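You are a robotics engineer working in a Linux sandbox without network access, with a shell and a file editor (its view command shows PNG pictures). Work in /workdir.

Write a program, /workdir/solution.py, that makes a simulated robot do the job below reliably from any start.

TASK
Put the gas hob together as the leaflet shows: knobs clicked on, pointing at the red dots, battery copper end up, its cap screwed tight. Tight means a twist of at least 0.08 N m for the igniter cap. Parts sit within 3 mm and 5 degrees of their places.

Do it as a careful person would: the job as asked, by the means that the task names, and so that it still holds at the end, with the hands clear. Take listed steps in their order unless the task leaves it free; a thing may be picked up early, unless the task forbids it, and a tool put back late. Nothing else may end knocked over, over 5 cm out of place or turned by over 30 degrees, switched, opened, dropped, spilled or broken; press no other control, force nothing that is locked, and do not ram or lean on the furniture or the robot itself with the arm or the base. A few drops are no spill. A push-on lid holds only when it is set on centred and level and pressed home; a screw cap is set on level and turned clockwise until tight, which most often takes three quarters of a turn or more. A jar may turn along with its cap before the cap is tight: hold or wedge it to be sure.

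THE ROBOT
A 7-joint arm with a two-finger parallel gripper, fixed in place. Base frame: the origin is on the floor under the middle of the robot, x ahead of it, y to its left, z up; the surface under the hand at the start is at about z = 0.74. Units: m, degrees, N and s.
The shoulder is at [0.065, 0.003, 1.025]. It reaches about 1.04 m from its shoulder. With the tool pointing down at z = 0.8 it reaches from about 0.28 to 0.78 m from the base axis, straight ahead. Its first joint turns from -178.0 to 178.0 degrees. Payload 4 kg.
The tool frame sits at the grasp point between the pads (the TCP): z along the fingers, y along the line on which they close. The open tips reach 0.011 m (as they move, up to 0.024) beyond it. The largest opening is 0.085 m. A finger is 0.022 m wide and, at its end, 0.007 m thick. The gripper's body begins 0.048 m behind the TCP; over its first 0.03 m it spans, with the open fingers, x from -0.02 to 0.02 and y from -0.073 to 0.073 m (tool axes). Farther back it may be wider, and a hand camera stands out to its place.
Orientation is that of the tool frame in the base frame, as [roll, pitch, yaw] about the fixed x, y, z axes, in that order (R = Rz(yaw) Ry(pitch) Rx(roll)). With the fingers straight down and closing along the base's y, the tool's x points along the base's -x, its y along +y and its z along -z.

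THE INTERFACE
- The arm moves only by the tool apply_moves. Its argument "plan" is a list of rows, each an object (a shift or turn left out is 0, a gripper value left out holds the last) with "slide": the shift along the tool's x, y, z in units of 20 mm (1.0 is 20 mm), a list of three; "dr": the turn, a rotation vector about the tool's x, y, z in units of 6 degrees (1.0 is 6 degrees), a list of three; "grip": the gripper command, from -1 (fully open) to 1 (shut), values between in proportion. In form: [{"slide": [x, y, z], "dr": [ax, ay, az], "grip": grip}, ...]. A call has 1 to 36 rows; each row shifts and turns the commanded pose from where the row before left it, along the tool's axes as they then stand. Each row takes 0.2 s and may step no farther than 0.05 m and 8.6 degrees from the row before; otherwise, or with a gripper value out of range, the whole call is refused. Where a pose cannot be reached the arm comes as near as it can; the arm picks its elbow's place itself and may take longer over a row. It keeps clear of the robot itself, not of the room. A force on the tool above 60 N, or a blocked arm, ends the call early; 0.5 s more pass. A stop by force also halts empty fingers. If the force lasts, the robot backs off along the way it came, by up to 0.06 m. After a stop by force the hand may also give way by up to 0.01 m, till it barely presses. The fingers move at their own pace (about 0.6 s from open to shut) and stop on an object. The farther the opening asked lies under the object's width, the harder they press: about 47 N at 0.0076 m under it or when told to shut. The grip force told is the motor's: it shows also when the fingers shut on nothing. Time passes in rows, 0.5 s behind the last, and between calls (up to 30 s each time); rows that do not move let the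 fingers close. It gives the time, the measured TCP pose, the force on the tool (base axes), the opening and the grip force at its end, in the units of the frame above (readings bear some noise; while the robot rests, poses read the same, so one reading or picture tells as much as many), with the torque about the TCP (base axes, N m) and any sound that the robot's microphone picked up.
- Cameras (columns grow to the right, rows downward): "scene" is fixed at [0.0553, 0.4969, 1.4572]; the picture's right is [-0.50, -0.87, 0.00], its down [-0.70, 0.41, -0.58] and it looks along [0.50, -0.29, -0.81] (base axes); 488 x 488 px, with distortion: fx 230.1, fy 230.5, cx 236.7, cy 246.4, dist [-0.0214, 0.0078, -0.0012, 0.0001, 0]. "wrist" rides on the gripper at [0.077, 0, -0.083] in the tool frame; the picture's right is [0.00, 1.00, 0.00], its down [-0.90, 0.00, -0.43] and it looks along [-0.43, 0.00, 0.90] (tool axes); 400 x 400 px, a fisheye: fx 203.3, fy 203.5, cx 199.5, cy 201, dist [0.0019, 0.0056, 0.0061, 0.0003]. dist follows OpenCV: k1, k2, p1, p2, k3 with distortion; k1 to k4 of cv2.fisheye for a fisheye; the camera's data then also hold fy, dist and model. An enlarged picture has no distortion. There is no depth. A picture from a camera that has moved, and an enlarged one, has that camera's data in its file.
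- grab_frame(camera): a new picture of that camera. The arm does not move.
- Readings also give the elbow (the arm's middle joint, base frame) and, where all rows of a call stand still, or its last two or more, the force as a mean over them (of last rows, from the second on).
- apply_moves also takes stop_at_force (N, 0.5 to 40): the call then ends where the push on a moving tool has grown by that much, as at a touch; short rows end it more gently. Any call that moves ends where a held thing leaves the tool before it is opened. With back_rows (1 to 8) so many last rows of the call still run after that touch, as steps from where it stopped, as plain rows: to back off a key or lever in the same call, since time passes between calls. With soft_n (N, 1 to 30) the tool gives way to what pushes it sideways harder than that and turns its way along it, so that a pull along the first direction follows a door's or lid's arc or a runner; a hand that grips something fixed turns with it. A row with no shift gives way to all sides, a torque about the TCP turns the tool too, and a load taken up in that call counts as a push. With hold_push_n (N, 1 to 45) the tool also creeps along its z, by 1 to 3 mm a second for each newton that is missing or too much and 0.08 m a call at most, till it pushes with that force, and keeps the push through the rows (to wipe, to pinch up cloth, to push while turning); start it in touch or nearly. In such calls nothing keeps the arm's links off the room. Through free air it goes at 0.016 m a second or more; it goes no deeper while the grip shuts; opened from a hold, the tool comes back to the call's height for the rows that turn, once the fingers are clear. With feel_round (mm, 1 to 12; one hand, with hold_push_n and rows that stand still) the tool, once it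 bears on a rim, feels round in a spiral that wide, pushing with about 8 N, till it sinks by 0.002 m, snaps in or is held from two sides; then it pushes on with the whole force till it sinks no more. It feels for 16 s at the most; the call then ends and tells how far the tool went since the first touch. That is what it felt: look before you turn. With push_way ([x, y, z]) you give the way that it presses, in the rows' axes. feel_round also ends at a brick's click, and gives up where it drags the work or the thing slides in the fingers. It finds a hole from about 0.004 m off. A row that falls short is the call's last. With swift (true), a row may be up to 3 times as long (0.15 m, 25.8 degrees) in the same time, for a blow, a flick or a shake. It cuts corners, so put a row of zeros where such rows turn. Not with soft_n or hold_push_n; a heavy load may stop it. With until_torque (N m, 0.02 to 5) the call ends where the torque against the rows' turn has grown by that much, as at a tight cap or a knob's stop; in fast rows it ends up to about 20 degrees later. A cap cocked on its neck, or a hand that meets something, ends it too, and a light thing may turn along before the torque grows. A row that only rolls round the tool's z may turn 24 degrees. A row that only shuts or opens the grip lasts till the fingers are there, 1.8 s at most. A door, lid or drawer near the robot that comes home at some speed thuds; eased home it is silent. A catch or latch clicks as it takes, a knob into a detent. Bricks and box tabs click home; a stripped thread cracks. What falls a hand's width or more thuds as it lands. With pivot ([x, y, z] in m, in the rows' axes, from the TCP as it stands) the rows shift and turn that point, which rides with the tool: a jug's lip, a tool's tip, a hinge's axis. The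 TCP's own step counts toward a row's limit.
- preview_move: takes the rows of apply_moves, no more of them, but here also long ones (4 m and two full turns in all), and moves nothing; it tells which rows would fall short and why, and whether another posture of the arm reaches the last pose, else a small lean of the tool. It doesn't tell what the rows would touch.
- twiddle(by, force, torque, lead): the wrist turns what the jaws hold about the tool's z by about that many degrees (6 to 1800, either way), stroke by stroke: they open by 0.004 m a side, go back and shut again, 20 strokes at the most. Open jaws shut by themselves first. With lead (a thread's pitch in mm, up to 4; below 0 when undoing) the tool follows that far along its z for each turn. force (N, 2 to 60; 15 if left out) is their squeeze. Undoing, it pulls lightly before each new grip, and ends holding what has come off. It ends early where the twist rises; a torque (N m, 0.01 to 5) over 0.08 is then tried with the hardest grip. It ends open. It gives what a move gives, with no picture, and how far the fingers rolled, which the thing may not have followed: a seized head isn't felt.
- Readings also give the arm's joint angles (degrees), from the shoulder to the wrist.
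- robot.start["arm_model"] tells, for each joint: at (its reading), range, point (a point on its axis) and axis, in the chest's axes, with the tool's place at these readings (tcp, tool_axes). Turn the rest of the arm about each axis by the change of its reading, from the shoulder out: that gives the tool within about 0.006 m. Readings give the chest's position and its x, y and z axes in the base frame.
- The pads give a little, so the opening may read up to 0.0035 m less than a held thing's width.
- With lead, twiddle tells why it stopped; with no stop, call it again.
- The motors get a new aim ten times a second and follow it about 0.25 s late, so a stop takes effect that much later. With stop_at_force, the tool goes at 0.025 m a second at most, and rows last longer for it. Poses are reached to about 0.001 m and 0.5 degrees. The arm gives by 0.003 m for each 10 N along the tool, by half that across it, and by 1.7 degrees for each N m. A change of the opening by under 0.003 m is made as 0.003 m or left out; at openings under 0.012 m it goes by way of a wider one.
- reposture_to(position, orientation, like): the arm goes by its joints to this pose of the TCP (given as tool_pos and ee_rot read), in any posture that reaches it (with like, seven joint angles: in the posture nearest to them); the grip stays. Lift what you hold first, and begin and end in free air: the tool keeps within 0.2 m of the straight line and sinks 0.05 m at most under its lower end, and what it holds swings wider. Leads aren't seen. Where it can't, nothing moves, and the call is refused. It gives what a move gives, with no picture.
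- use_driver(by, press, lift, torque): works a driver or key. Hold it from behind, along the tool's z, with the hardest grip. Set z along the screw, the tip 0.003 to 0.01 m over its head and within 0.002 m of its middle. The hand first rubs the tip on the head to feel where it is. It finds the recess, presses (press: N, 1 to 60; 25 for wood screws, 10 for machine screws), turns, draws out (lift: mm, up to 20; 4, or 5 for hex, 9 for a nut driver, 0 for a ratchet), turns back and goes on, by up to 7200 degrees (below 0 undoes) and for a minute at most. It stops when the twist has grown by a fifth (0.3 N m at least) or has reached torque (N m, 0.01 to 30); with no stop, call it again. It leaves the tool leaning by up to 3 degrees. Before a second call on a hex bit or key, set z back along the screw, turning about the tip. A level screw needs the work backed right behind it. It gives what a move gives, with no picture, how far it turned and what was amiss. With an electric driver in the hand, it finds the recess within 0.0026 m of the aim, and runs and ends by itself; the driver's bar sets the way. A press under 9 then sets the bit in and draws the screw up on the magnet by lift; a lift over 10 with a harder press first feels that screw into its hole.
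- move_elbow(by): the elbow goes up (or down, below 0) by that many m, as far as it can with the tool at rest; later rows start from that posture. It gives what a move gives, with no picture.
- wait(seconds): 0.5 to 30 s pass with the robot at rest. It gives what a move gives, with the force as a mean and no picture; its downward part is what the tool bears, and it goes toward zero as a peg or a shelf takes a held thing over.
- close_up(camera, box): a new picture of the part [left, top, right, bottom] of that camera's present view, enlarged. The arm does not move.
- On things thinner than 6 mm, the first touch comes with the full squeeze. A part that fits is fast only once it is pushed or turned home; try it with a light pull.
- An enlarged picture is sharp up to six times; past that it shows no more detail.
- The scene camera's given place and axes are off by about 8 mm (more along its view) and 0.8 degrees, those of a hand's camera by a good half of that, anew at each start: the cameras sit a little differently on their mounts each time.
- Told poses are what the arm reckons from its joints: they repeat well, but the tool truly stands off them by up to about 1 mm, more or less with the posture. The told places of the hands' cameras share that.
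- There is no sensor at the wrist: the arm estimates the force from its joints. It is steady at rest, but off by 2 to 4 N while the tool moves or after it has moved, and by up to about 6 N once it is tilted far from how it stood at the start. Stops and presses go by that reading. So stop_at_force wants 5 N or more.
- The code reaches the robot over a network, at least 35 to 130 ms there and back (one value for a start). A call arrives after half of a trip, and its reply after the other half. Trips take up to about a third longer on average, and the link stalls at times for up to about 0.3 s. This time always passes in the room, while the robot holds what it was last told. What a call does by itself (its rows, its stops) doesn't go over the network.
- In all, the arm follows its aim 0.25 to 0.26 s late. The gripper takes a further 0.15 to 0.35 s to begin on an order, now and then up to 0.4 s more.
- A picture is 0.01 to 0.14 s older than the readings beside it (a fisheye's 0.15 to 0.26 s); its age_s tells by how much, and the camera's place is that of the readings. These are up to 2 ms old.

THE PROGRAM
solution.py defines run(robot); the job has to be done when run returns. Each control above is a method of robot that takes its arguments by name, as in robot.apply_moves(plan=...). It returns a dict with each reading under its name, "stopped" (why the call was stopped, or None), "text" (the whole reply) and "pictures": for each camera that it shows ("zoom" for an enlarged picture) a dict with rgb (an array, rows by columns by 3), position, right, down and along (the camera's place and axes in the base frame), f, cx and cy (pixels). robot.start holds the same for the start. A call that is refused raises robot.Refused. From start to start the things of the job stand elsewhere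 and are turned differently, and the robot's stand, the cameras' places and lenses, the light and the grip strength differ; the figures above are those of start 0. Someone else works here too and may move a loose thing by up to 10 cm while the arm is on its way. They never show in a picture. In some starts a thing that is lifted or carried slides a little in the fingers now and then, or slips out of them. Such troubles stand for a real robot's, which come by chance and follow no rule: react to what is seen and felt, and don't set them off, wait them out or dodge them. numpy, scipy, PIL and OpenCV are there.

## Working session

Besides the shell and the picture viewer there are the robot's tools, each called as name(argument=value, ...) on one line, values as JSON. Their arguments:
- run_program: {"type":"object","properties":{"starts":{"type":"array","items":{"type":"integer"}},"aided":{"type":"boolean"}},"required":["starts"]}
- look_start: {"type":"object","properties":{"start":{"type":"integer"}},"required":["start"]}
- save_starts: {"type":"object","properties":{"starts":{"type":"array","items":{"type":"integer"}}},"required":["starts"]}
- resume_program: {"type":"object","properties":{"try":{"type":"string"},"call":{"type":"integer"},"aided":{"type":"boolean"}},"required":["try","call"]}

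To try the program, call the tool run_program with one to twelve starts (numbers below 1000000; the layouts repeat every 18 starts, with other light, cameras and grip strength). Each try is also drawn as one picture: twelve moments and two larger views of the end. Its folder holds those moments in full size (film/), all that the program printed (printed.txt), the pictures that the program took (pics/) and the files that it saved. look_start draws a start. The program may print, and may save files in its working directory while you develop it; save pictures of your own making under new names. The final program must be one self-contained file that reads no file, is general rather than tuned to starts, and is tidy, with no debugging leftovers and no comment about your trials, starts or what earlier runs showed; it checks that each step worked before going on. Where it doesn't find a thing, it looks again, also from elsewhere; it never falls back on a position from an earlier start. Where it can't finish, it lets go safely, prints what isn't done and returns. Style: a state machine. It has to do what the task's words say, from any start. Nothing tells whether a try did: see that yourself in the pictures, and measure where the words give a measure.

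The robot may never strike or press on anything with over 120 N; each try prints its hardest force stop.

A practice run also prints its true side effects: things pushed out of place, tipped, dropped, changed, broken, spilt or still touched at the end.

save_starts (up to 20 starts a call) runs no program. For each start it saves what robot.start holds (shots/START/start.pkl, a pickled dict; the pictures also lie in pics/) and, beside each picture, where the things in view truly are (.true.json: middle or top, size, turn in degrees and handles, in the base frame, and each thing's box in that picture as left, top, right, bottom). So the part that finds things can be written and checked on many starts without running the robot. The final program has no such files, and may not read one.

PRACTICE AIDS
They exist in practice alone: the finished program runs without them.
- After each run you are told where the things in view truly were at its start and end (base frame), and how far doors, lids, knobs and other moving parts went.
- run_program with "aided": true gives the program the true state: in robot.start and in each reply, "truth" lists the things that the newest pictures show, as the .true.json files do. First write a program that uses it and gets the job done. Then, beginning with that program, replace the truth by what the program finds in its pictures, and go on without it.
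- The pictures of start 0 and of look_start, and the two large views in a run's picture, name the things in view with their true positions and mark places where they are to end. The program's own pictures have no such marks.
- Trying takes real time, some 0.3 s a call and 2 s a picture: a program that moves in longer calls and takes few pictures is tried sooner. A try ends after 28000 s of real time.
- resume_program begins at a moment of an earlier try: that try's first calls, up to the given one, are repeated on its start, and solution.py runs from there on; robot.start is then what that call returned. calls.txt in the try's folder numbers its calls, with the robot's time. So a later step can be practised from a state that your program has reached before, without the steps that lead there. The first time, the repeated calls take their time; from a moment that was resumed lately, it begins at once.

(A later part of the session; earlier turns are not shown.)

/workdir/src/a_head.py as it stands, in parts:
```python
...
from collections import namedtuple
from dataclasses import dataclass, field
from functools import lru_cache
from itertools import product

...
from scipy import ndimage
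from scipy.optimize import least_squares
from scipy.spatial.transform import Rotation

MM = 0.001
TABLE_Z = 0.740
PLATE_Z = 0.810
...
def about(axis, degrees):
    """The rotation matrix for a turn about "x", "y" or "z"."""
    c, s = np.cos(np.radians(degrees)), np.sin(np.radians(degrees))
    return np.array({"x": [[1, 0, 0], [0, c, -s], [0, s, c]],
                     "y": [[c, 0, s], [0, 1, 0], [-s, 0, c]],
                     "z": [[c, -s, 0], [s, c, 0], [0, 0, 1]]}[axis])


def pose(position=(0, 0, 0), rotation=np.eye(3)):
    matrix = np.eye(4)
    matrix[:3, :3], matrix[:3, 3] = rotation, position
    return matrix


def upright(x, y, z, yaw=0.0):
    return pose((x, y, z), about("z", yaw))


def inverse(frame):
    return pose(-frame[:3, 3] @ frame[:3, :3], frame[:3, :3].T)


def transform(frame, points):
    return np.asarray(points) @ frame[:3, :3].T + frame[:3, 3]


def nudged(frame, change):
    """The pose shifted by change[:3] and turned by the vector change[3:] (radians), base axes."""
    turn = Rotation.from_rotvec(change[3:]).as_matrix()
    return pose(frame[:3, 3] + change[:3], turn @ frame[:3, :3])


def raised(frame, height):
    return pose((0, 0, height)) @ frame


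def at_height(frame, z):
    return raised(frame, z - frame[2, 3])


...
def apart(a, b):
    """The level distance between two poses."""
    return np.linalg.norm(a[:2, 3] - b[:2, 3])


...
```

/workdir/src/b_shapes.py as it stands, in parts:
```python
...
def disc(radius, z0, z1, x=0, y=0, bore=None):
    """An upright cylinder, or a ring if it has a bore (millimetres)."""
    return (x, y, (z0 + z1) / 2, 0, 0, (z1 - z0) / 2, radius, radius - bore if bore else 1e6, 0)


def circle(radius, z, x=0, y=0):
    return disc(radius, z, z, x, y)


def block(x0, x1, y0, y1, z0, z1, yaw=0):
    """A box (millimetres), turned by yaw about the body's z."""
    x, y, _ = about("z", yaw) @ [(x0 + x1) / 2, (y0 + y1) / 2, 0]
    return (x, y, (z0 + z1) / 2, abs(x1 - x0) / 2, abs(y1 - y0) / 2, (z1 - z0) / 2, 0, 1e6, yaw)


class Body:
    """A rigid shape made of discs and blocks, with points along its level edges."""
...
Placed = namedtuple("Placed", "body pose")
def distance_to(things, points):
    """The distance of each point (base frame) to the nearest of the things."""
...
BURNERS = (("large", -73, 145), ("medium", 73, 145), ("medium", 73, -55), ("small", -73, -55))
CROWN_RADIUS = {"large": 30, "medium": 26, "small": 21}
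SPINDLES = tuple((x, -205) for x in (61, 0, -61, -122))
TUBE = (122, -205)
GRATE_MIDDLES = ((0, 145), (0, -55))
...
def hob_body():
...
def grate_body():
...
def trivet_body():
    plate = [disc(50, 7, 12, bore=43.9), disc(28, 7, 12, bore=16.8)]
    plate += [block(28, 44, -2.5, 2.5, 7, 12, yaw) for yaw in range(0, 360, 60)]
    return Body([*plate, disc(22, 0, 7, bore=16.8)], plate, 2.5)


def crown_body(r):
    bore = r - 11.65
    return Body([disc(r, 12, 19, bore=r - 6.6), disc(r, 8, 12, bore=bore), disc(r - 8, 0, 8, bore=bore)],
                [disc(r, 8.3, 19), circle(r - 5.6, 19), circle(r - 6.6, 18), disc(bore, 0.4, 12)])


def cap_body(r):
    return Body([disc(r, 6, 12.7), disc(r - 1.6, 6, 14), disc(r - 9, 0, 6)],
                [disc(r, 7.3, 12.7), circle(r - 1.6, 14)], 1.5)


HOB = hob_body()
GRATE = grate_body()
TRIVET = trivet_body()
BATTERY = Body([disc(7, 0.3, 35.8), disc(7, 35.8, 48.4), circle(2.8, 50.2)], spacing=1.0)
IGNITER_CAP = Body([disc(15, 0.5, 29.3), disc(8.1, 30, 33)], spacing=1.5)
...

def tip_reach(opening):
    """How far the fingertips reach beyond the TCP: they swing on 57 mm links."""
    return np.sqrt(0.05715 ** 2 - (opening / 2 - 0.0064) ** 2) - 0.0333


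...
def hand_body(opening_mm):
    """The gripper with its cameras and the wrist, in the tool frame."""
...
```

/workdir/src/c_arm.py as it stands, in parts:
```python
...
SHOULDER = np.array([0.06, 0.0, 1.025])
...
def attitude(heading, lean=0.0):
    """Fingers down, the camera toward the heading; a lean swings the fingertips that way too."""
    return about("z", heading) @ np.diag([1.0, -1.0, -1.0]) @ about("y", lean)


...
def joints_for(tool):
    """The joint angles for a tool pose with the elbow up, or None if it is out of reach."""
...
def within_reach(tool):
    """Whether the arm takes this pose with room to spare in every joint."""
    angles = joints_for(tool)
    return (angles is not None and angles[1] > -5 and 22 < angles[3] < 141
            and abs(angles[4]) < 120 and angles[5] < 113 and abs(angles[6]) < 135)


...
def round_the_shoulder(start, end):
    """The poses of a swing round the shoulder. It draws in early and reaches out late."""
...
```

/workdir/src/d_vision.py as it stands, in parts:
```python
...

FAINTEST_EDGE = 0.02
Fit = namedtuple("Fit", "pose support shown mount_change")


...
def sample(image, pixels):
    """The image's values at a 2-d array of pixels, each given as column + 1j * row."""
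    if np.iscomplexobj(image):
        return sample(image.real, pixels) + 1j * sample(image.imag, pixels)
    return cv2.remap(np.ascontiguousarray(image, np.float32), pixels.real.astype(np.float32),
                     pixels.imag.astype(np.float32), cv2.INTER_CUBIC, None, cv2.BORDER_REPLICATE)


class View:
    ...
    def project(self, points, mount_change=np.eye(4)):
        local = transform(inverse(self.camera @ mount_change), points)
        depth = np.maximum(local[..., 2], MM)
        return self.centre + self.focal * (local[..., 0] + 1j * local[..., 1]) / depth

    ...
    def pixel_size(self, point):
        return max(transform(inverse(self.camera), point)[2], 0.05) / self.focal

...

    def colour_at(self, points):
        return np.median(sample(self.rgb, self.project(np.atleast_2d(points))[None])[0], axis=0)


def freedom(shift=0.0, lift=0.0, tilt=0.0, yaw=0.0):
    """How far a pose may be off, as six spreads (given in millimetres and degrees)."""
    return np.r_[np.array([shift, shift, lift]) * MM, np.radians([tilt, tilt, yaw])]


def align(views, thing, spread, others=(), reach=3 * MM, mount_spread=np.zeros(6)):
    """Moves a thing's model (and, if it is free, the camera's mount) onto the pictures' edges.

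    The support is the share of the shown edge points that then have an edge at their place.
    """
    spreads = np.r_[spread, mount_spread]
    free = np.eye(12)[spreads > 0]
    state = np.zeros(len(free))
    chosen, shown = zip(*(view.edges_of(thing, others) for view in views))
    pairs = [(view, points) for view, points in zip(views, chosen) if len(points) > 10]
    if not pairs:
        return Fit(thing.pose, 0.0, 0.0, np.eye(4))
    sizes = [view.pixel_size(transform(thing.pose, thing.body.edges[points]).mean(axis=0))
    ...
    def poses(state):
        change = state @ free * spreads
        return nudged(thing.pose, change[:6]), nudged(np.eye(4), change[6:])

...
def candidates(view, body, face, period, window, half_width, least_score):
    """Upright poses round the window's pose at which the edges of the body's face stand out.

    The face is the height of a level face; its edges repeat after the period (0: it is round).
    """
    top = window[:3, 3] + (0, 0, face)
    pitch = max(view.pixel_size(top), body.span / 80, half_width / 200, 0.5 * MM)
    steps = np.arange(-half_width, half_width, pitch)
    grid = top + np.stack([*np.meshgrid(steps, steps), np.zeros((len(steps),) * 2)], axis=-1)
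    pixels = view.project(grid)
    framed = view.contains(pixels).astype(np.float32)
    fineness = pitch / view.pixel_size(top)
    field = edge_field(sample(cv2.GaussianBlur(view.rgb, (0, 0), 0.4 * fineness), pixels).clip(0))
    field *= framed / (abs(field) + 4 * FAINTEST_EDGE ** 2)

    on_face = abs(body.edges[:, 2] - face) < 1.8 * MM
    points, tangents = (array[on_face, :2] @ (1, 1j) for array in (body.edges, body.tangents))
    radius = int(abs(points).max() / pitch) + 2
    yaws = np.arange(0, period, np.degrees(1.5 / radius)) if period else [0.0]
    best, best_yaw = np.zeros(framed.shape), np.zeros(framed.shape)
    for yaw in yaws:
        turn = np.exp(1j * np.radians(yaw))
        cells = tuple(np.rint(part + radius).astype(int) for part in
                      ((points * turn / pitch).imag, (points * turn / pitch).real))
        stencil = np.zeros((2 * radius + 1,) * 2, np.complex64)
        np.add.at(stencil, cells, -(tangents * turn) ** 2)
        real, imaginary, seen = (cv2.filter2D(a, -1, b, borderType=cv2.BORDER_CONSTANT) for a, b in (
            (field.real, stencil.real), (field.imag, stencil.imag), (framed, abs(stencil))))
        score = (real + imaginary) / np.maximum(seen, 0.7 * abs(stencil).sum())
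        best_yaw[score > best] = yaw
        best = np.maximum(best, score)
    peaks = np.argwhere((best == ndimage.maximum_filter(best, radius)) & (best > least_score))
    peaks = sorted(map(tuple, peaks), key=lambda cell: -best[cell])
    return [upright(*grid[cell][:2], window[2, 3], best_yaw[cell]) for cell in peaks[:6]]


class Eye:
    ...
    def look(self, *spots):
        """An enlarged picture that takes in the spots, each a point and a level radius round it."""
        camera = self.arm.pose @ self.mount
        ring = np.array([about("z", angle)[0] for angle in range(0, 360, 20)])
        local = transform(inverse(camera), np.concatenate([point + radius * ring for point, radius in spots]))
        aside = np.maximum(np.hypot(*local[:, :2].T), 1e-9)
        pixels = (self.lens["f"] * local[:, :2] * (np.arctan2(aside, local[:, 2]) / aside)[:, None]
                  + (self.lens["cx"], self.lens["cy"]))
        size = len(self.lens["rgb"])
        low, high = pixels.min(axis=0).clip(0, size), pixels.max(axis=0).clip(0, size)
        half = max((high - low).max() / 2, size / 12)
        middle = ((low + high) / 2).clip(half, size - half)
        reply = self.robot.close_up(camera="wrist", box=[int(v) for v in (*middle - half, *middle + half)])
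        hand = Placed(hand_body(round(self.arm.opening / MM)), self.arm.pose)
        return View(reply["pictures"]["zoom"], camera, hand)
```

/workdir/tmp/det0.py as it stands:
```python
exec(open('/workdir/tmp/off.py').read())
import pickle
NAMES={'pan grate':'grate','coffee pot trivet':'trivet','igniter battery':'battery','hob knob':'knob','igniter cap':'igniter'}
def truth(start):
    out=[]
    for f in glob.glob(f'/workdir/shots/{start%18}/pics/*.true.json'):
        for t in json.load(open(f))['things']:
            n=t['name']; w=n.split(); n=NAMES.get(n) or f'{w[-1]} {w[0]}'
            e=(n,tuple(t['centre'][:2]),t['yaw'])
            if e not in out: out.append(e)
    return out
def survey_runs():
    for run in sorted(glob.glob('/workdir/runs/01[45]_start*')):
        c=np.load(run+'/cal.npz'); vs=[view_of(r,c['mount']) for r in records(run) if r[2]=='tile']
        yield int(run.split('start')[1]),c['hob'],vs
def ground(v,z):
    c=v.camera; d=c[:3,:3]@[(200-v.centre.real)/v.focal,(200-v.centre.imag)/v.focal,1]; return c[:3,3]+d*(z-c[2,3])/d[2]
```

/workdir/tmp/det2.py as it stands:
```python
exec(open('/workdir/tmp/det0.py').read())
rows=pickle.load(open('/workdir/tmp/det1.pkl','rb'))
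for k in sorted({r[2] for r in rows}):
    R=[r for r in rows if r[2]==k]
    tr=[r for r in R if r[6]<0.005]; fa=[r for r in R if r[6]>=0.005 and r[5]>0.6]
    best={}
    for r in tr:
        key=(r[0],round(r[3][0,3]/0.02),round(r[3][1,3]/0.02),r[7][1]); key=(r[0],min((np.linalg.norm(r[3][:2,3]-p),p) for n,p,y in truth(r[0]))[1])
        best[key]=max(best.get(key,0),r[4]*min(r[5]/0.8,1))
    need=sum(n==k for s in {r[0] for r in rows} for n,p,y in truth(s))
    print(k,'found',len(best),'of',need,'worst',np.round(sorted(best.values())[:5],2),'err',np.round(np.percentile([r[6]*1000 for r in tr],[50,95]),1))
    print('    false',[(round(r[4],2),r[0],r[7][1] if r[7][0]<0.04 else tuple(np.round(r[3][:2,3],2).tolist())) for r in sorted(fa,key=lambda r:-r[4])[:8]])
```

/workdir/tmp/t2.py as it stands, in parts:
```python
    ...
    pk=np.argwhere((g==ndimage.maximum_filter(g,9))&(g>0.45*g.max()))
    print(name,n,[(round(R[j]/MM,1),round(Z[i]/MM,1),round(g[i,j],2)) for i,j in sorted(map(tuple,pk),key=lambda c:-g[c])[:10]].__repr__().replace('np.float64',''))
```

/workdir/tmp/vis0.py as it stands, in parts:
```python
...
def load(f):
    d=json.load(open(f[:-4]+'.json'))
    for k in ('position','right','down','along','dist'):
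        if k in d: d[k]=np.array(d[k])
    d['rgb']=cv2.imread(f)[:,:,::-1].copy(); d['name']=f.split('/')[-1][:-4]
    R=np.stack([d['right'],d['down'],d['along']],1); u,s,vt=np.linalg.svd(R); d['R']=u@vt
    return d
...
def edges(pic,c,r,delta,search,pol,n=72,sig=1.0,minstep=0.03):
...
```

View /workdir/tmp/m.png

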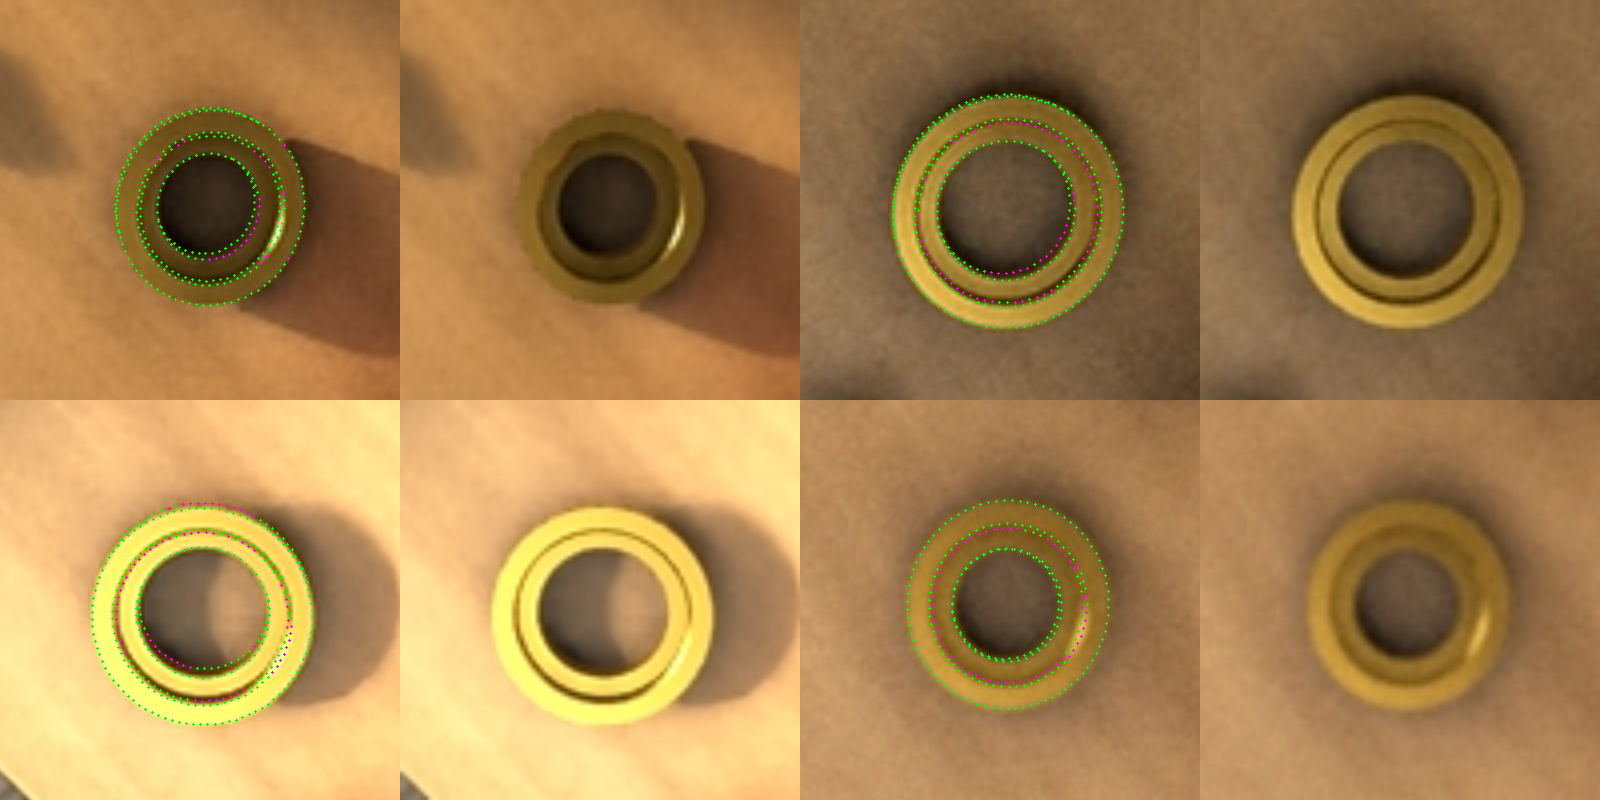

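```bash
cd /workdir; python - <<'E'
import re
s=open('src/d_vision.py').read()
s=s.replace('''    pitch = max(view.pixel_size(top), body.span / 80, half_width / 200, 0.5 * MM)''','''    pitch = max(view.pixel_size(top), body.span / 70, half_width / 280, 0.5 * MM)''')
s=s.replace('''ndimage.maximum_filter(best, radius)) & (best > least_score))''','''ndimage.maximum_filter(best, 5)) & (best > least_score))''')
s=s.replace('''for cell in peaks[:6]]''','''for cell in peaks[:40]]''')
s=s.replace('''    def colour_at(self, points):
        return np.median(sample(self.rgb, self.project(np.atleast_2d(points))[None])[0], axis=0)
''','''    def colours_at(self, points):
        pixels = self.project(points)
        return sample(self.rgb, pixels.reshape(len(pixels), -1)).reshape(*pixels.shape, 3)
''')
open('src/d_vision.py','w').write(s)
E
cat > src/e_parts.py <<'E'


# ---------------------------------------------------------------- the parts

@dataclass(frozen=True)
class Paint:
    """The colour of a ring (millimetres) on top of a part, in terms that the light leaves alone.

    Warmth is red against blue, redness is red against green.
    """
    radius: float
    z: float
    warmth: tuple = (-1, 1)
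    redness: tuple = (-1, 1)

    def shows(self, view, where):
        ring = [about("z", angle) @ (self.radius, 0, self.z) * MM for angle in range(0, 360, 20)]
        red, green, blue = view.colours_at(transform(where, ring)).T
        return all(np.mean((low < value) & (value < high)) > 0.7 for value, (low, high) in (
            ((red - blue) / (red + blue + 20), self.warmth), ((red - green) / (red + green + 20), self.redness)))


@dataclass(frozen=True, eq=False)
class Kind:
    name: str
    body: Body
    face: float            # the height of the face by which it is found (millimetres)
    period: int            # the turn after which it is the same again; 0 if it is round
    least_support: float
    paint: Paint


GREY = (-0.2, 0.2)
CROWNS = {size: Kind(f"{size} crown", crown_body(r), 19, 0, 0.68, Paint(r - 3, 19, (0.15, 1)))
          for size, r in CROWN_RADIUS.items()}
CAPS = {size: Kind(f"{size} cap", cap_body(r + 1), 13.3, 0, 0.6, Paint(r - 4, 14, GREY))
        for size, r in CROWN_RADIUS.items()}
BATTERY = Kind("battery", battery_body(), 49.3, 0, 0.72, Paint(5, 48.4, (0.35, 1), (0.15, 0.4)))
IGNITER_CAP = Kind("igniter cap", igniter_cap_body(), 31.2, 0, 0.65, Paint(4, 33, redness=(0.35, 1)))
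KNOB = Kind("knob", knob_body(), 6.6, 360, 0.55, Paint(5, 23, GREY))
GRATE = Kind("grate", grate_body(), 42, 180, 0.58, Paint(0.5, 42, GREY))
TRIVET = Kind("trivet", trivet_body(), 12, 60, 0.6, Paint(22, 12, GREY))


def along_the_pointer(view, knob):
    """The knob's pose turned to where its white pointer shows, or None if none does."""
    poses = [pose((x * MM, y * MM, 0)) @ knob @ upright(0, 0, 0, yaw)
             for x, y, yaw in product(range(-2, 3), range(-2, 3), range(0, 360, 6))]
    stripes = np.array([[(x, y, 23) for x in (5, 7, 9, 11, 13)] for y in (-3.8, 0, 3.8)]) * MM
    left, pointer, right = view.colours_at(np.array([transform(p, stripes) for p in poses]))[..., 2].swapaxes(0, 1)
    contrast = ((pointer - np.maximum(left, right)) / (pointer + 20)).mean(axis=1)
    return poses[contrast.argmax()] if contrast.max() > 0.45 else None


def recognise(view, kind, window, half_width, others):
    """The fits of the upright parts of a kind that show round the window's pose, on its level."""
    guesses = candidates(view, kind.body, kind.face * MM, kind.period % 360, window, half_width, 0.25)
    fits = []
    for guess in [guess for guess in guesses if kind.paint.shows(view, guess)][:12]:
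        if kind is KNOB:
            guess = along_the_pointer(view, guess)
        if guess is not None:
            fit = align([view], Placed(kind.body, guess), freedom(3, yaw=4 * bool(kind.period)), others)
            if fit.shown > 0.6:
                fits.append(fit)
    return fits
E
python - <<'E'
s=open('/workdir/src/b_shapes.py').read()
old=s[s.index('HOB = hob_body()'):s.index('def tip_reach')]
new='''def battery_body():
    return Body([disc(7, 0.3, 35.8), disc(7, 35.8, 48.4), circle(2.8, 50.2)], spacing=1.0)


def igniter_cap_body():
    return Body([disc(15, 0.5, 29.3), disc(8.1, 30, 33)], spacing=1.5)


def knob_body():
    return Body([disc(17, 0.2, 6.6), block(-15.7, 15.7, -6, 6, 7, 22.7), block(3, 15, -1.3, 1.3, 23, 23)],
                spacing=1.0)


'''
s=s.replace(old,new)
s+='''

HOB = hob_body()
'''
open('/workdir/src/b_shapes.py','w').write(s)
E
cat > tmp/det5.py <<'E'
exec(open('/workdir/tmp/det0.py').read())
K={**{f'crown {s}':k for s,k in CROWNS.items()},**{f'cap {s}':k for s,k in CAPS.items()},'battery':BATTERY,'igniter':IGNITER_CAP,'knob':KNOB,'grate':GRATE,'trivet':TRIVET}
rows=[]
for s,hob,vs in survey_runs():
    T=truth(s); t0=time.time()
    for i,v in enumerate(vs):
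        w=pose(ground(v,TABLE_Z))
        for k,kind in K.items():
            for f in recognise(v,kind,w,0.28,[Placed(HOB,hob)]):
                d=min([np.linalg.norm(f.pose[:2,3]-p) for n,p,y in T if n==k] or [9])
                near=min([(np.linalg.norm(f.pose[:2,3]-p),n) for n,p,y in T])
                rows.append((s,i,k,f.pose,f.support,f.shown,d,near))
    print(s,time.time()-t0,len(rows),flush=True)
pickle.dump(rows,open('/workdir/tmp/det1.pkl','wb'))
E
OMP_NUM_THREADS=1 python tmp/det5.py; python tmp/det2.py | sed 's/np.float64//g'
```

```text
0 40.87287521362305 328
7 41.92761969566345 766
19 35.7646598815918 1090
21 37.99012494087219 1382
23 46.86748170852661 1716
24 42.422574520111084 2042
26 43.721824169158936 2397
27 44.99479389190674 2739
30 40.56740641593933 3020
32 39.521313428878784 3335
35 45.514719009399414 3710
battery found 10 of 10 worst [0.9  0.91 0.93 0.93 0.93] err [1. 3.]
    false [((0.88), 7, (0.32, -0.54)), ((0.86), 7, (0.32, -0.54)), ((0.64), 24, 'battery'), ((0.58), 35, 'battery'), ((0.56), 21, 'battery'), ((0.53), 7, 'trivet'), ((0.48), 24, 'battery'), ((0.47), 7, 'trivet')]
cap large found 11 of 11 worst [0.64 0.7  0.7  0.73 0.74] err [0.9 1.8]
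    false [((0.52), 24, (0.18, -0.33)), ((0.48), 35, (0.15, -0.99)), ((0.47), 19, (0.14, -0.28)), ((0.46), 23, (0.19, -0.54)), ((0.46), 27, (0.2, -0.58)), ((0.46), 0, (0.14, -0.28)), ((0.46), 7, (-0.03, 0.17)), ((0.45), 35, (0.13, -0.64))]
cap medium found 22 of 22 worst [0.68 0.7  0.72 0.73 0.73] err [0.7 2.3]
    false [((0.58), 32, 'trivet'), ((0.53), 24, (0.19, -0.33)), ((0.49), 35, 'cap large'), ((0.49), 26, (0.21, 0.3)), ((0.47), 0, (0.14, -0.28)), ((0.47), 21, (0.1, 0.73)), ((0.47), 24, (0.19, -0.2)), ((0.47), 0, (0.67, -0.79))]
cap small found 11 of 11 worst [0.82 0.83 0.83 0.83 0.84] err [0.8 1.5]
    false [((0.51), 35, 'cap medium'), ((0.51), 23, 'cap medium'), ((0.49), 35, (0.09, -0.49)), ((0.48), 19, 'cap medium'), ((0.47), 23, (0.15, 0.71)), ((0.47), 7, (-0.04, 0.15)), ((0.47), 24, (0.29, 0.77)), ((0.46), 7, (0.08, 0.25))]
crown large found 11 of 11 worst [0.78 0.79 0.81 0.82 0.82] err [0.9 4.1]
    false [((0.62), 0, 'crown medium'), ((0.54), 0, 'crown large'), ((0.53), 27, 'crown medium'), ((0.53), 7, 'crown large'), ((0.52), 23, 'crown medium'), ((0.52), 7, 'crown medium'), ((0.52), 24, 'crown medium'), ((0.52), 23, 'crown medium')]
crown medium found 22 of 22 worst [0.78 0.79 0.8  0.8  0.8 ] err [0.8 4.7]
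    false [((0.62), 35, 'crown large'), ((0.62), 35, 'crown large'), ((0.6), 23, 'crown large'), ((0.58), 7, 'crown large'), ((0.58), 7, 'crown large'), ((0.58), 27, 'crown large'), ((0.57), 35, 'crown large'), ((0.57), 27, 'crown large')]
crown small found 11 of 11 worst [0.76 0.78 0.79 0.82 0.84] err [0.8 1.8]
    false [((0.67), 27, 'crown medium'), ((0.62), 23, (0.59, -0.52)), ((0.61), 21, 'crown medium'), ((0.61), 27, 'crown medium'), ((0.61), 0, (0.59, -0.49)), ((0.61), 7, 'crown medium'), ((0.6), 23, 'crown medium'), ((0.6), 32, 'crown medium')]
grate found 21 of 22 worst [0.65 0.71 0.77 0.77 0.77] err [0.9 1.7]
    false [((0.62), 23, (0.78, -0.37)), ((0.59), 0, (0.47, -0.34)), ((0.57), 23, 'grate'), ((0.56), 0, (0.61, 0.33)), ((0.56), 23, (0.64, -0.46)), ((0.55), 35, (0.56, 0.09)), ((0.51), 30, 'grate'), ((0.51), 24, 'grate')]
igniter found 1 of 1 worst [0.99] err [0.6 1. ]
    false [((1.0), 27, (0.64, -0.69)), ((1.0), 30, (0.7, -0.6)), ((1.0), 35, (0.54, -0.81)), ((0.99), 24, (0.71, -0.61)), ((0.99), 32, (0.73, -0.55)), ((0.99), 26, (0.7, -0.55)), ((0.95), 21, (0.58, -0.46)), ((0.95), 23, (0.58, -0.52))]
knob found 44 of 44 worst [0.71 0.74 0.78 0.78 0.79] err [0.8 1.7]
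    false [((0.3), 21, 'knob')]
trivet found 11 of 11 worst [0.8  0.87 0.89 0.89 0.89] err [0.9 1.8]
    false [((0.31), 21, (-0.05, 0.17)), ((0.24), 0, (0.06, -0.0))]
```

```bash
cd /workdir; cat > tmp/det6.py <<'E'
exec(open('/workdir/tmp/det0.py').read())
import cProfile,pstats
K={**{f'crown {s}':k for s,k in CROWNS.items()},**{f'cap {s}':k for s,k in CAPS.items()},'battery':BATTERY,'igniter':IGNITER_CAP,'knob':KNOB,'grate':GRATE,'trivet':TRIVET}
s,hob,vs=next(survey_runs())
def go():
    for k,kind in K.items():
        t=time.time()
        n=sum(len(recognise(v,kind,pose(ground(v,TABLE_Z)),0.28,[Placed(HOB,hob)])) for v in vs)
        print(k,round(time.time()-t,2),n)
p=cProfile.Profile(); p.runcall(go); pstats.Stats(p).sort_stats('tottime').print_stats(12)
rows=pickle.load(open('/workdir/tmp/det1.pkl','rb'))
for s in {r[0] for r in rows}:
    for n,p,y in truth(s):
        if n=='grate': print(s,p,y,[(r[1],round(r[4],2),round(r[5],2)) for r in rows if r[0]==s and r[2]==n and np.linalg.norm(r[3][:2,3]-p)<0.005])
E
OMP_NUM_THREADS=1 python tmp/det6.py | sed 's/np.float64//g' | cut -c1-200
```

```text
crown large 2.0 72
crown medium 1.56 49
crown small 1.32 44
cap large 1.66 27
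cap medium 1.77 42
cap small 1.78 59
battery 0.96 3
igniter 0.95 2
knob 3.84 8
grate 8.87 19
trivet 18.41 3
         3763162 function calls (3757548 primitive calls) in 43.117 seconds

   Ordered by: internal time
   List reduced from 181 to 12 due to restriction <12>

   ncalls  tottime  percall  cumtime  percall filename:lineno(function)
     4578   26.980    0.006   26.980    0.006 {filter2D}
     1404    2.914    0.002    3.173    0.002 <string>:146(distance)
    12347    2.039    0.000    2.039    0.000 {method 'reduce' of 'numpy.ufunc' objects}
   189581    1.212    0.000    1.236    0.000 <string>:48(transform)
      110    1.038    0.009   33.302    0.303 <string>:522(candidates)
   202555    0.835    0.000    1.044    0.000 <string>:26(about)
     8668    0.759    0.000    0.759    0.000 {remap}
      330    0.680    0.002    0.680    0.002 {GaussianBlur}
      110    0.651    0.006    3.088    0.028 <string>:391(edge_field)
       99    0.431    0.004    2.779    0.028 <string>:626(along_the_pointer)
    19432    0.428    0.000    1.014    0.000 <string>:419(project)


0 (0.611, 0.427) -92.0 [(4, (0.86), 1.0)]
0 (0.611, -0.332) -87.0 [(9, (0.81), 1.0)]
32 (0.74, 0.459) -90.0 [(4, (0.77), 0.91)]
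32 (0.665, -0.337) -91.0 [(9, (0.85), 1.0)]
35 (0.555, 0.18) -89.0 [(4, (0.82), 0.97)]
35 (0.581, -0.633) -97.0 [(8, (0.73), 0.81), (9, (0.78), 0.96)]
7 (0.65, 0.366) 166.0 [(4, (0.84), 0.74)]
7 (0.641, -0.487) -83.0 [(9, (0.79), 0.92)]
19 (0.698, 0.447) -99.0 [(4, (0.85), 0.9)]
19 (0.705, -0.334) -85.0 [(9, (0.79), 0.9)]
21 (0.646, 0.503) -80.0 [(4, (0.83), 0.9)]
21 (0.599, -0.292) -98.0 [(9, (0.81), 1.0)]
23 (0.613, 0.463) -80.0 [(4, (0.84), 1.0)]
23 (0.637, -0.367) -90.0 [(9, (0.84), 0.98)]
24 (0.806, 0.377) -87.0 [(4, (0.78), 0.73)]
24 (0.644, -0.419) -92.0 [(9, (0.82), 0.99)]
26 (0.701, 0.517) -9.0 [(3, (0.56), 0.77), (4, (0.69), 0.75)]
26 (0.637, -0.35) -94.0 [(9, (0.77), 1.0)]
27 (0.684, 0.325) -89.0 [(4, (0.8), 1.0)]
27 (0.68, -0.455) -71.0 [(8, (0.76), 0.64), (9, (0.77), 0.99)]
30 (0.714, 0.481) -153.0 []
30 (0.677, -0.417) -72.0 [(9, (0.85), 0.92)]
```

```bash
cd /workdir
python - <<'E'
s=open('/workdir/src/d_vision.py').read()
s=s.replace('''    pitch = max(view.pixel_size(top), body.span / 70, half_width / 280, 0.5 * MM)''','''    pitch = max(view.pixel_size(top), body.span / 70, half_width / (150 if period else 280), 0.5 * MM)''')
s=s.replace('''np.degrees(1.5 / radius)''','''np.degrees(2 / radius)''')
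s=s.replace('''def align(views, thing, spread, others=(), reach=3 * MM, mount_spread=np.zeros(6)):
    """Moves a thing's model (and, if it is free, the camera's mount) onto the pictures' edges.

    The support is the share of the shown edge points that then have an edge at their place.
    """''','''def align(views, thing, spread, others=(), reach=3 * MM, mount_spread=np.zeros(6), axes=np.eye(3)):
    """Moves a thing's model (and, if it is free, the camera's mount) onto the pictures' edges.

    The spread counts along the axes. The support is the share of the shown edge points that have
    an edge at their place in the end.
    """''')
s=s.replace('''        return nudged(thing.pose, change[:6]), nudged(np.eye(4), change[6:])''','''        return nudged(thing.pose, np.r_[axes @ change[:3], axes @ change[3:6]]), nudged(np.eye(4), change[6:])''')
open('/workdir/src/d_vision.py','w').write(s)

s=open('/workdir/src/e_parts.py').read()
old=s[s.index('@dataclass(frozen=True, eq=False)\nclass Kind'):s.index('def recognise')]
new='''@dataclass(frozen=True)
class Pinch:
    """A way to take a part, in its own frame (millimetres). The fingers close across the yaw.

    A leaning pad stands on one corner; where it meets the part, its end has risen by "rise".
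    """
    width: float
    tip_z: float
    rise: float
    spare: float = 16      # how much wider than the part the fingers open
    yaw: float = 0
    back: float = 0        # how far behind the part's middle they close
    leans: tuple = (0, 10, -10, 20, -20, 30, -30, 40, 50)

    def grasp(self, lean):
        """The tool's pose in the part's frame."""
        axes, side = attitude(0, lean), -1 if lean < 0 else 1
        behind = side * min(11, self.rise / np.tan(np.radians(max(abs(lean), 1))))
        corner = np.array([-self.back - behind, 0, self.tip_z]) * MM
        tcp = corner - axes @ (-side * 11 * MM, 0, tip_reach(self.width * MM))
        return upright(0, 0, 0, self.yaw) @ pose(tcp, axes)


@dataclass(frozen=True, eq=False)
class Kind:
    name: str
    body: Body
    face: float            # the height of the face by which it is found (millimetres)
    period: int            # the turn after which it is the same again; 0 if it is round
    least_support: float
    paint: Paint
    pinches: tuple

    def turns(self, frame):
        """The poses that are as good as this one."""
        return [frame @ upright(0, 0, 0, yaw) for yaw in range(0, 360, self.period or 15)]

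    def freedom(self, shift, lift=0.0, tilt=0.0, yaw=0.0):
        return freedom(shift, lift, tilt, yaw if self.period else 0.0)


GREY = (-0.2, 0.2)
CROWNS = {size: Kind(f"{size} crown", crown_body(r), 19, 0, 0.68, Paint(r - 3, 19, (0.15, 1)),
                     (Pinch(2 * r, 10.5, 2.4),)) for size, r in CROWN_RADIUS.items()}
CAPS = {size: Kind(f"{size} cap", cap_body(r + 1), 13.3, 0, 0.58, Paint(r - 4, 14, GREY),
                   (Pinch(2 * r + 2, 6.5, 2),)) for size, r in CROWN_RADIUS.items()}
BATTERY = Kind("battery", battery_body(), 49.3, 0, 0.72, Paint(5, 48.4, (0.35, 1), (0.15, 0.4)),
               (Pinch(14, 39, 2, spare=20),))
IGNITER_CAP = Kind("igniter cap", igniter_cap_body(), 31.2, 0, 0.65, Paint(4, 33, redness=(0.35, 1)),
                   (Pinch(30, 9, 6),))
KNOB = Kind("knob", knob_body(), 6.6, 360, 0.55, Paint(5, 23, GREY),
            tuple(Pinch(width, 9, 4, yaw=yaw) for width, yaw in ((12, 0), (12, 180), (31.4, 90), (31.4, 270))))
GRATE = Kind("grate", grate_body(), 42, 180, 0.62, Paint(0.5, 42, GREY),
             (*(Pinch(30, 26, 3, spare=20, yaw=yaw, leans=(0,)) for yaw in (45, 135)),
              *(Pinch(6, 26, 4, spare=24, yaw=yaw, back=20, leans=(10, 20, 30, 40)) for yaw in (0, 90))))
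TRIVET = Kind("trivet", trivet_body(), 12, 60, 0.6, Paint(22, 12, GREY), (Pinch(56, 2.5, 4, spare=7),))


@dataclass(eq=False)
class Part:
    kind: Kind
    pose: np.ndarray
    quality: float = 1.0

    @property
    def body(self):
        return self.kind.body

    def overlaps(self, other):
        return apart(self.pose, other.pose) < 0.8 * sum(min(part.body.span, 0.1) for part in (self, other))


class Fastening(Enum):
    NONE, CLICK, SCREW = range(3)


@dataclass(frozen=True)
class Step:
    """One part's place in the hob's frame. Heights count from there (millimetres)."""
    kind: Kind
    x: float
    y: float
    z: float
    entry: float           # the height at which the part first meets its seat
    yaw: float = 0
    fastening: Fastening = Fastening.NONE
    rest: float = 0        # the height at which it rests until it is fastened

    def seat(self, hob):
        return hob @ upright(self.x * MM, self.y * MM, self.z * MM, self.yaw)


STEPS = (*(Step(CROWNS[size], x, y, 2, entry=8) for size, x, y in BURNERS),
         *(Step(CAPS[size], x, y, 15.5, entry=6) for size, x, y in BURNERS),
         Step(BATTERY, *TUBE, -25, entry=37),
         Step(IGNITER_CAP, *TUBE, 1, entry=24, fastening=Fastening.SCREW, rest=10.6),
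         *(Step(KNOB, x, y, 2.4, entry=10, yaw=-90, fastening=Fastening.CLICK, rest=1.1) for x, y in SPINDLES),
         *(Step(GRATE, x, y, 0, entry=5) for x, y in GRATE_MIDDLES),
         Step(TRIVET, *BURNERS[-1][1:], 35, entry=7, yaw=30))


def along_the_pointer(view, knob):
    """The knob's pose turned to where its white pointer shows, or None if none does."""
    shifts = np.array([(x, y, 0) for x, y in product(range(-2, 3), repeat=2)]) * MM
    turned = [knob @ upright(0, 0, 0, yaw) for yaw in range(0, 360, 6)]
    stripes = np.array([[(x, y, 23) for x in (5, 7, 9, 11, 13)] for y in (-3.8, 0, 3.8)]) * MM
    points = shifts[:, None, None, None] + [transform(frame, stripes) for frame in turned]
    left, pointer, right = np.moveaxis(view.colours_at(points)[..., 2], 2, 0)
    contrast = ((pointer - np.maximum(left, right)) / (pointer + 20)).mean(axis=-1)
    shift, turn = np.unravel_index(contrast.argmax(), contrast.shape)
    return pose(shifts[shift]) @ turned[turn] if contrast.max() > 0.45 else None


'''
s=s.replace(old,new)
s=s[:s.index('def recognise')]+'''def recognise(view, kind, window, half_width, others):
    """The upright parts of a kind that show round the window's pose, on its level."""
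    guesses = candidates(view, kind.body, kind.face * MM, kind.period % 360, window, half_width, 0.25)
    guesses = [guess for guess in guesses if kind.paint.shows(view, guess)][:12]
    if kind is KNOB:
        guesses = [along_the_pointer(view, guess) for guess in guesses]
    fits = [align([view], Part(kind, guess), kind.freedom(3, yaw=4), others)
            for guess in guesses if guess is not None]
    return [Part(kind, fit.pose, fit.support * min(fit.shown / 0.9, 1)) for fit in fits
            if fit.shown > 0.6 and fit.support > kind.least_support]
'''
s=s.replace('''        ring = [about("z", angle) @ (self.radius, 0, self.z) * MM for angle in range(0, 360, 20)]
        red, green, blue = view.colours_at(transform(where, ring)).T''','''        red, green, blue = view.colours_at(transform(where, (self.radius * RING + (0, 0, self.z)) * MM)).T''')
open('/workdir/src/e_parts.py','w').write(s)

s=open('/workdir/src/d_vision.py').read()
s=s.replace('''FAINTEST_EDGE = 0.02
''','''FAINTEST_EDGE = 0.02
RING = np.array([about("z", angle)[0] for angle in range(0, 360, 20)])
''').replace('''        ring = np.array([about("z", angle)[0] for angle in range(0, 360, 20)])
''','').replace('point + radius * ring','point + radius * RING')
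open('/workdir/src/d_vision.py','w').write(s)
s=open('/workdir/src/a_head.py').read()
s=s.replace('from dataclasses import dataclass, field\n','from dataclasses import dataclass\nfrom enum import Enum, auto\n').replace('from scipy.optimize import least_squares\n','')
open('/workdir/src/a_head.py','w').write(s)
E
cat > src/f_plan.py <<'E'


# ---------------------------------------------------------------- planning

ROBOT = Placed(Body([disc(75, 740, 1500, 60, 0), block(-200, 165, -200, 200, 0, 900)], spacing=20.0), np.eye(4))
LEAFLET = Body([block(205, 400, -255, 255, -70, 210)], spacing=20.0)
Plan = namedtuple("Plan", "cost pinch grasp start end")
Plan.__doc__ = "How to move a part: the tool's pose in the part's frame, and the part's two poses."


def clearance(mover, things):
    """The least distance between a thing and the others."""
    points = transform(mover.pose, mover.body.edges)
    least = distance_to(things, points).min()
    theirs = np.concatenate([transform(thing.pose, thing.body.edges) for thing in things])
    theirs = theirs[((theirs > points.min(axis=0)) & (theirs < points.max(axis=0))).all(axis=1)]
    return distance_to([mover], theirs).min(initial=least)


def hand_clearance(tool, opening_mm, things):
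    """The room that the hand has at this pose and on its way down to it."""
    hand = hand_body(round(opening_mm))
    return min(clearance(Placed(hand, raised(tool, height)), things) for height in (0, 0.02))


def best_pose(frames, grasp, openings, things, height):
    """Of a part's equal poses, the one at which the hand has it easiest, as (cost, pose)."""
    def twist(frame):
        return (joints_for(frame @ grasp)[6] / 80) ** 2

    best = (np.inf, None)
    frames = [frame for frame in frames
              if within_reach(frame @ grasp) and within_reach(at_height(frame, height) @ grasp)]
    for frame in sorted(frames, key=twist):
        if twist(frame) + 1 >= best[0]:
            break
        room = min(12, *(hand_clearance(frame @ grasp, opening, things) / MM for opening in openings))
        if room > 0.8 and twist(frame) + 12 / room < best[0]:
            best = (twist(frame) + 12 / room, frame)
    return best


def way_is_free(part, grasp, start, end, height, keep_out):
    """Whether the arm can carry the part from pose to pose at that height."""
    tools = round_the_shoulder(*(at_height(frame, height) @ grasp for frame in (start, end)))
    return all(within_reach(tool) and clearance(Placed(hand_body(60), tool), keep_out) > 0
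               and clearance(Placed(part.body, tool @ inverse(grasp)), keep_out) > 5 * MM for tool in tools)


def plan_move(part, ends, things, keep_out, height, most_lean):
    """The easiest way to take the part to one of the end poses, or None. It is not among the things."""
    best = Plan(np.inf, None, None, None, None)
    ways = [(pinch, lean) for pinch in part.kind.pinches for lean in pinch.leans if abs(lean) <= most_lean]
    for pinch, lean in sorted(ways, key=lambda way: abs(way[1])):
        cost, grasp, opening = abs(lean) / 8, pinch.grasp(lean), pinch.width + pinch.spare
        if cost + 2 >= best.cost:
            break
        taking, start = best_pose(part.kind.turns(part.pose), grasp, [opening], [part, *things, *keep_out], height)
        if cost + taking + 1 >= best.cost:
            continue
        setting, end = best_pose(ends, grasp, [pinch.width, opening], [*things, *keep_out], height)
        if cost + taking + setting < best.cost and way_is_free(part, grasp, start, end, height, keep_out):
            best = Plan(cost + taking + setting, pinch, grasp, start, end)
    return best if best.pinch else None
E
python - <<'E'
s=open('/workdir/src/c_arm.py').read()
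s=s.replace('''and abs(angles[4]) < 120 and angles[5] < 113 and abs(angles[6]) < 135)''','''and abs(angles[4]) < 120 and 12 < angles[5] < 113 and abs(angles[6]) < 150)''')
open('/workdir/src/c_arm.py','w').write(s)
E
cat > tmp/plan0.py <<'E'
exec(open('/workdir/tmp/det0.py').read())
K={**{f'crown {s}':k for s,k in CROWNS.items()},**{f'cap {s}':k for s,k in CAPS.items()},'battery':BATTERY,'igniter':IGNITER_CAP,'knob':KNOB,'grate':GRATE,'trivet':TRIVET}
HOBS={0:(.5,.05),1:(.5,.05),7:(.45,-.1),3:(.45,.1),5:(.5,.05),6:(.55,0),8:(.5,.05),9:(.55,-.05),12:(.5,0),14:(.55,.05),17:(.45,-.2)}
EXTRA={0:('igniter',(.5845,-.4905)),7:('battery',(.32,-.54)),12:('igniter',(.7,-.6)),17:('igniter',(.54,-.81)),6:('igniter',(.71,-.61)),14:('igniter',(.73,-.55)),8:('igniter',(.7,-.55)),3:('igniter',(.58,-.46)),5:('igniter',(.58,-.52))}
def layout(s):
    T=truth(s)
    if s in EXTRA and not any(n==EXTRA[s][0] for n,p,y in T): T.append((*EXTRA[s],0))
    return upright(*HOBS[s],PLATE_Z),[Part(K[n],upright(*p,TABLE_Z,y+90*(n=='grate'))) for n,p,y in T]
def heading(t): return np.degrees(np.arctan2(t[0,1],-t[1,1]))
def lean(t): return np.degrees(np.arctan2(t[2,0],-t[2,2]))
if __name__=='__main__' and sys.argv[0].endswith('plan0.py'):
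  for s in HOBS:
    hob,loose=layout(s); fitted=[]; out=[]; t0=time.time()
    for st in STEPS:
        c=[p for p in loose if p.kind is st.kind]
        if not c: continue
        p=min(c,key=lambda p:apart(p.pose,st.seat(hob))); loose.remove(p)
        height=PLATE_Z+0.015+max([0.019]+[f.pose[2,3]+f.body.height-PLATE_Z for f in fitted])
        pl=plan_move(p,st.kind.turns(raised(st.seat(hob),st.rest*MM)),[Placed(HOB,hob),*loose,*fitted],[ROBOT,Placed(LEAFLET,hob)],height,50)
        r=np.linalg.norm(p.pose[:2,3]-SHOULDER[:2])
        out.append(f'{st.kind.name[:2]}{st.kind.name[-3:]} r{r:.2f} '+(f'L{lean(pl.grasp):.0f} c{pl.cost:.0f}' if pl else 'NONE'))
        fitted.append(Part(st.kind,st.seat(hob)))
    print(s,round(time.time()-t0),' | '.join(out),flush=True)
E
OMP_NUM_THREADS=1 python tmp/plan0.py
```

```text
0 15 laown r0.44 L0 c6 | meown r0.50 L0 c6 | meown r0.57 L0 c6 | smown r0.34 L0 c6 | lacap r0.50 L10 c8 | mecap r0.41 L-10 c7 | mecap r0.45 L-10 c7 | smcap r0.37 L-10 c7 | baery r0.55 L10 c7 | igcap r0.72 L10 c4 | knnob r0.79 NONE | knnob r0.64 L0 c3 | knnob r0.69 L-20 c8 | knnob r0.84 NONE | grate r0.70 NONE | grate r0.64 NONE | trvet r0.69 L0 c11
1 12 laown r0.46 L0 c6 | meown r0.52 L0 c6 | meown r0.56 L0 c6 | smown r0.61 L0 c6 | lacap r0.50 L-10 c8 | mecap r0.47 L-10 c7 | mecap r0.43 L-10 c7 | smcap r0.37 L-10 c7 | baery r0.58 L10 c7 | knnob r0.68 L0 c3 | knnob r0.73 L20 c7 | knnob r0.64 L0 c3 | knnob r0.76 L20 c7 | grate r0.78 NONE | grate r0.73 NONE | trvet r0.54 L0 c11
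7 12 laown r0.56 L0 c6 | meown r0.36 L0 c6 | meown r0.54 L0 c6 | smown r0.18 L-20 c17 | lacap r0.63 L-10 c8 | mecap r0.55 L-10 c7 | mecap r0.51 L-10 c7 | smcap r0.41 L-10 c7 | baery r0.60 L10 c7 | igcap r0.81 L20 c5 | knnob r0.41 L0 c3 | knnob r0.47 L0 c6 | knnob r0.41 L0 c4 | knnob r0.63 L0 c4 | grate r0.69 L10 c5 | grate r0.76 NONE | trvet r0.74 L-30 c15
3 12 laown r0.45 L0 c6 | meown r0.50 L0 c6 | meown r0.57 L0 c6 | smown r0.27 L-10 c7 | lacap r0.45 L-10 c8 | mecap r0.38 L-10 c7 | mecap r0.33 L-10 c7 | smcap r0.24 L-10 c7 | baery r0.65 L10 c7 | igcap r0.69 L0 c4 | knnob r0.62 L0 c3 | knnob r0.66 L0 c4 | knnob r0.73 L10 c4 | knnob r0.84 NONE | grate r0.77 NONE | grate r0.61 NONE | trvet r0.44 L0 c11
5 15 laown r0.50 L0 c6 | meown r0.24 L-10 c7 | meown r0.41 L0 c6 | smown r0.34 L0 c6 | lacap r0.52 L-10 c8 | mecap r0.43 L-10 c7 | mecap r0.45 L-10 c7 | smcap r0.38 L-10 c7 | baery r0.68 L10 c7 | igcap r0.74 L10 c4 | knnob r0.56 L0 c3 | knnob r0.62 L0 c3 | knnob r0.74 L10 c11 | knnob r0.87 NONE | grate r0.72 L10 c5 | grate r0.68 NONE | trvet r0.61 L0 c11
6 15 laown r0.45 L0 c6 | meown r0.36 L0 c6 | meown r0.73 L10 c7 | smown r0.59 L0 c6 | lacap r0.56 L10 c8 | mecap r0.50 L-10 c7 | mecap r0.51 L-10 c7 | smcap r0.35 L-10 c7 | baery r0.82 L30 c11 | igcap r0.89 L40 c10 | knnob r0.73 L10 c10 | knnob r0.53 L0 c6 | knnob r0.58 L0 c3 | knnob r0.67 L0 c3 | grate r0.84 NONE | grate r0.72 L10 c4 | trvet r0.69 L0 c11
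8 15 laown r0.26 L-10 c7 | meown r0.61 L0 c6 | meown r0.53 L0 c6 | smown r0.37 L0 c6 | lacap r0.50 L-10 c8 | mecap r0.41 L-10 c7 | mecap r0.47 L-10 c7 | smcap r0.33 L-10 c7 | baery r0.69 L10 c7 | igcap r0.84 L30 c7 | knnob r0.72 L10 c10 | knnob r0.65 L-20 c10 | knnob r0.71 L10 c5 | knnob r0.78 L20 c11 | grate r0.82 NONE | grate r0.67 NONE | trvet r0.58 L0 c11
9 15 laown r0.37 L0 c6 | meown r0.46 L0 c6 | meown r0.69 L0 c6 | smown r0.61 L0 c6 | lacap r0.60 L-10 c8 | mecap r0.52 L-10 c7 | mecap r0.54 L-10 c7 | smcap r0.39 L-10 c7 | baery r0.81 L30 c11 | knnob r0.53 L0 c5 | knnob r0.62 L0 c4 | knnob r0.68 L0 c6 | knnob r0.75 L20 c7 | grate r0.70 NONE | grate r0.77 NONE | trvet r0.68 L0 c11
12 14 laown r0.72 L10 c7 | meown r0.26 L-10 c7 | meown r0.68 L0 c6 | smown r0.59 L0 c6 | lacap r0.57 L10 c8 | mecap r0.47 L-10 c7 | mecap r0.34 L-10 c7 | smcap r0.44 L-10 c7 | baery r0.76 L20 c10 | igcap r0.88 L40 c10 | knnob r0.55 L0 c3 | knnob r0.49 L0 c3 | knnob r0.47 L0 c4 | knnob r0.61 L0 c3 | grate r0.81 NONE | grate r0.74 NONE | trvet r0.60 L0 c11
14 16 laown r0.73 L10 c7 | meown r0.56 L0 c6 | meown r0.51 L0 c6 | smown r0.35 L0 c6 | lacap r0.55 L-10 c8 | mecap r0.46 L-10 c7 | mecap r0.43 L-10 c7 | smcap r0.34 L-10 c7 | baery r0.69 L10 c7 | igcap r0.87 L30 c7 | knnob r0.59 L0 c3 | knnob r0.64 L0 c5 | knnob r0.72 L-10 c7 | knnob r0.83 L-30 c10 | grate r0.82 NONE | grate r0.69 NONE | trvet r0.66 L0 c11
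17 14 laown r0.23 L-10 c7 | meown r0.30 L0 c6 | meown r0.59 L30 c14 | smown r0.52 L0 c6 | lacap r0.71 L10 c8 | mecap r0.59 L-10 c7 | mecap r0.68 L10 c7 | smcap r0.58 L-10 c7 | baery r0.89 L40 c14 | igcap r0.94 NONE | knnob r0.39 L0 c4 | knnob r0.43 L0 c5 | knnob r0.69 NONE | knnob r0.55 L0 c3 | grate r0.53 NONE | grate r0.82 NONE | trvet r0.83 L30 c16
```

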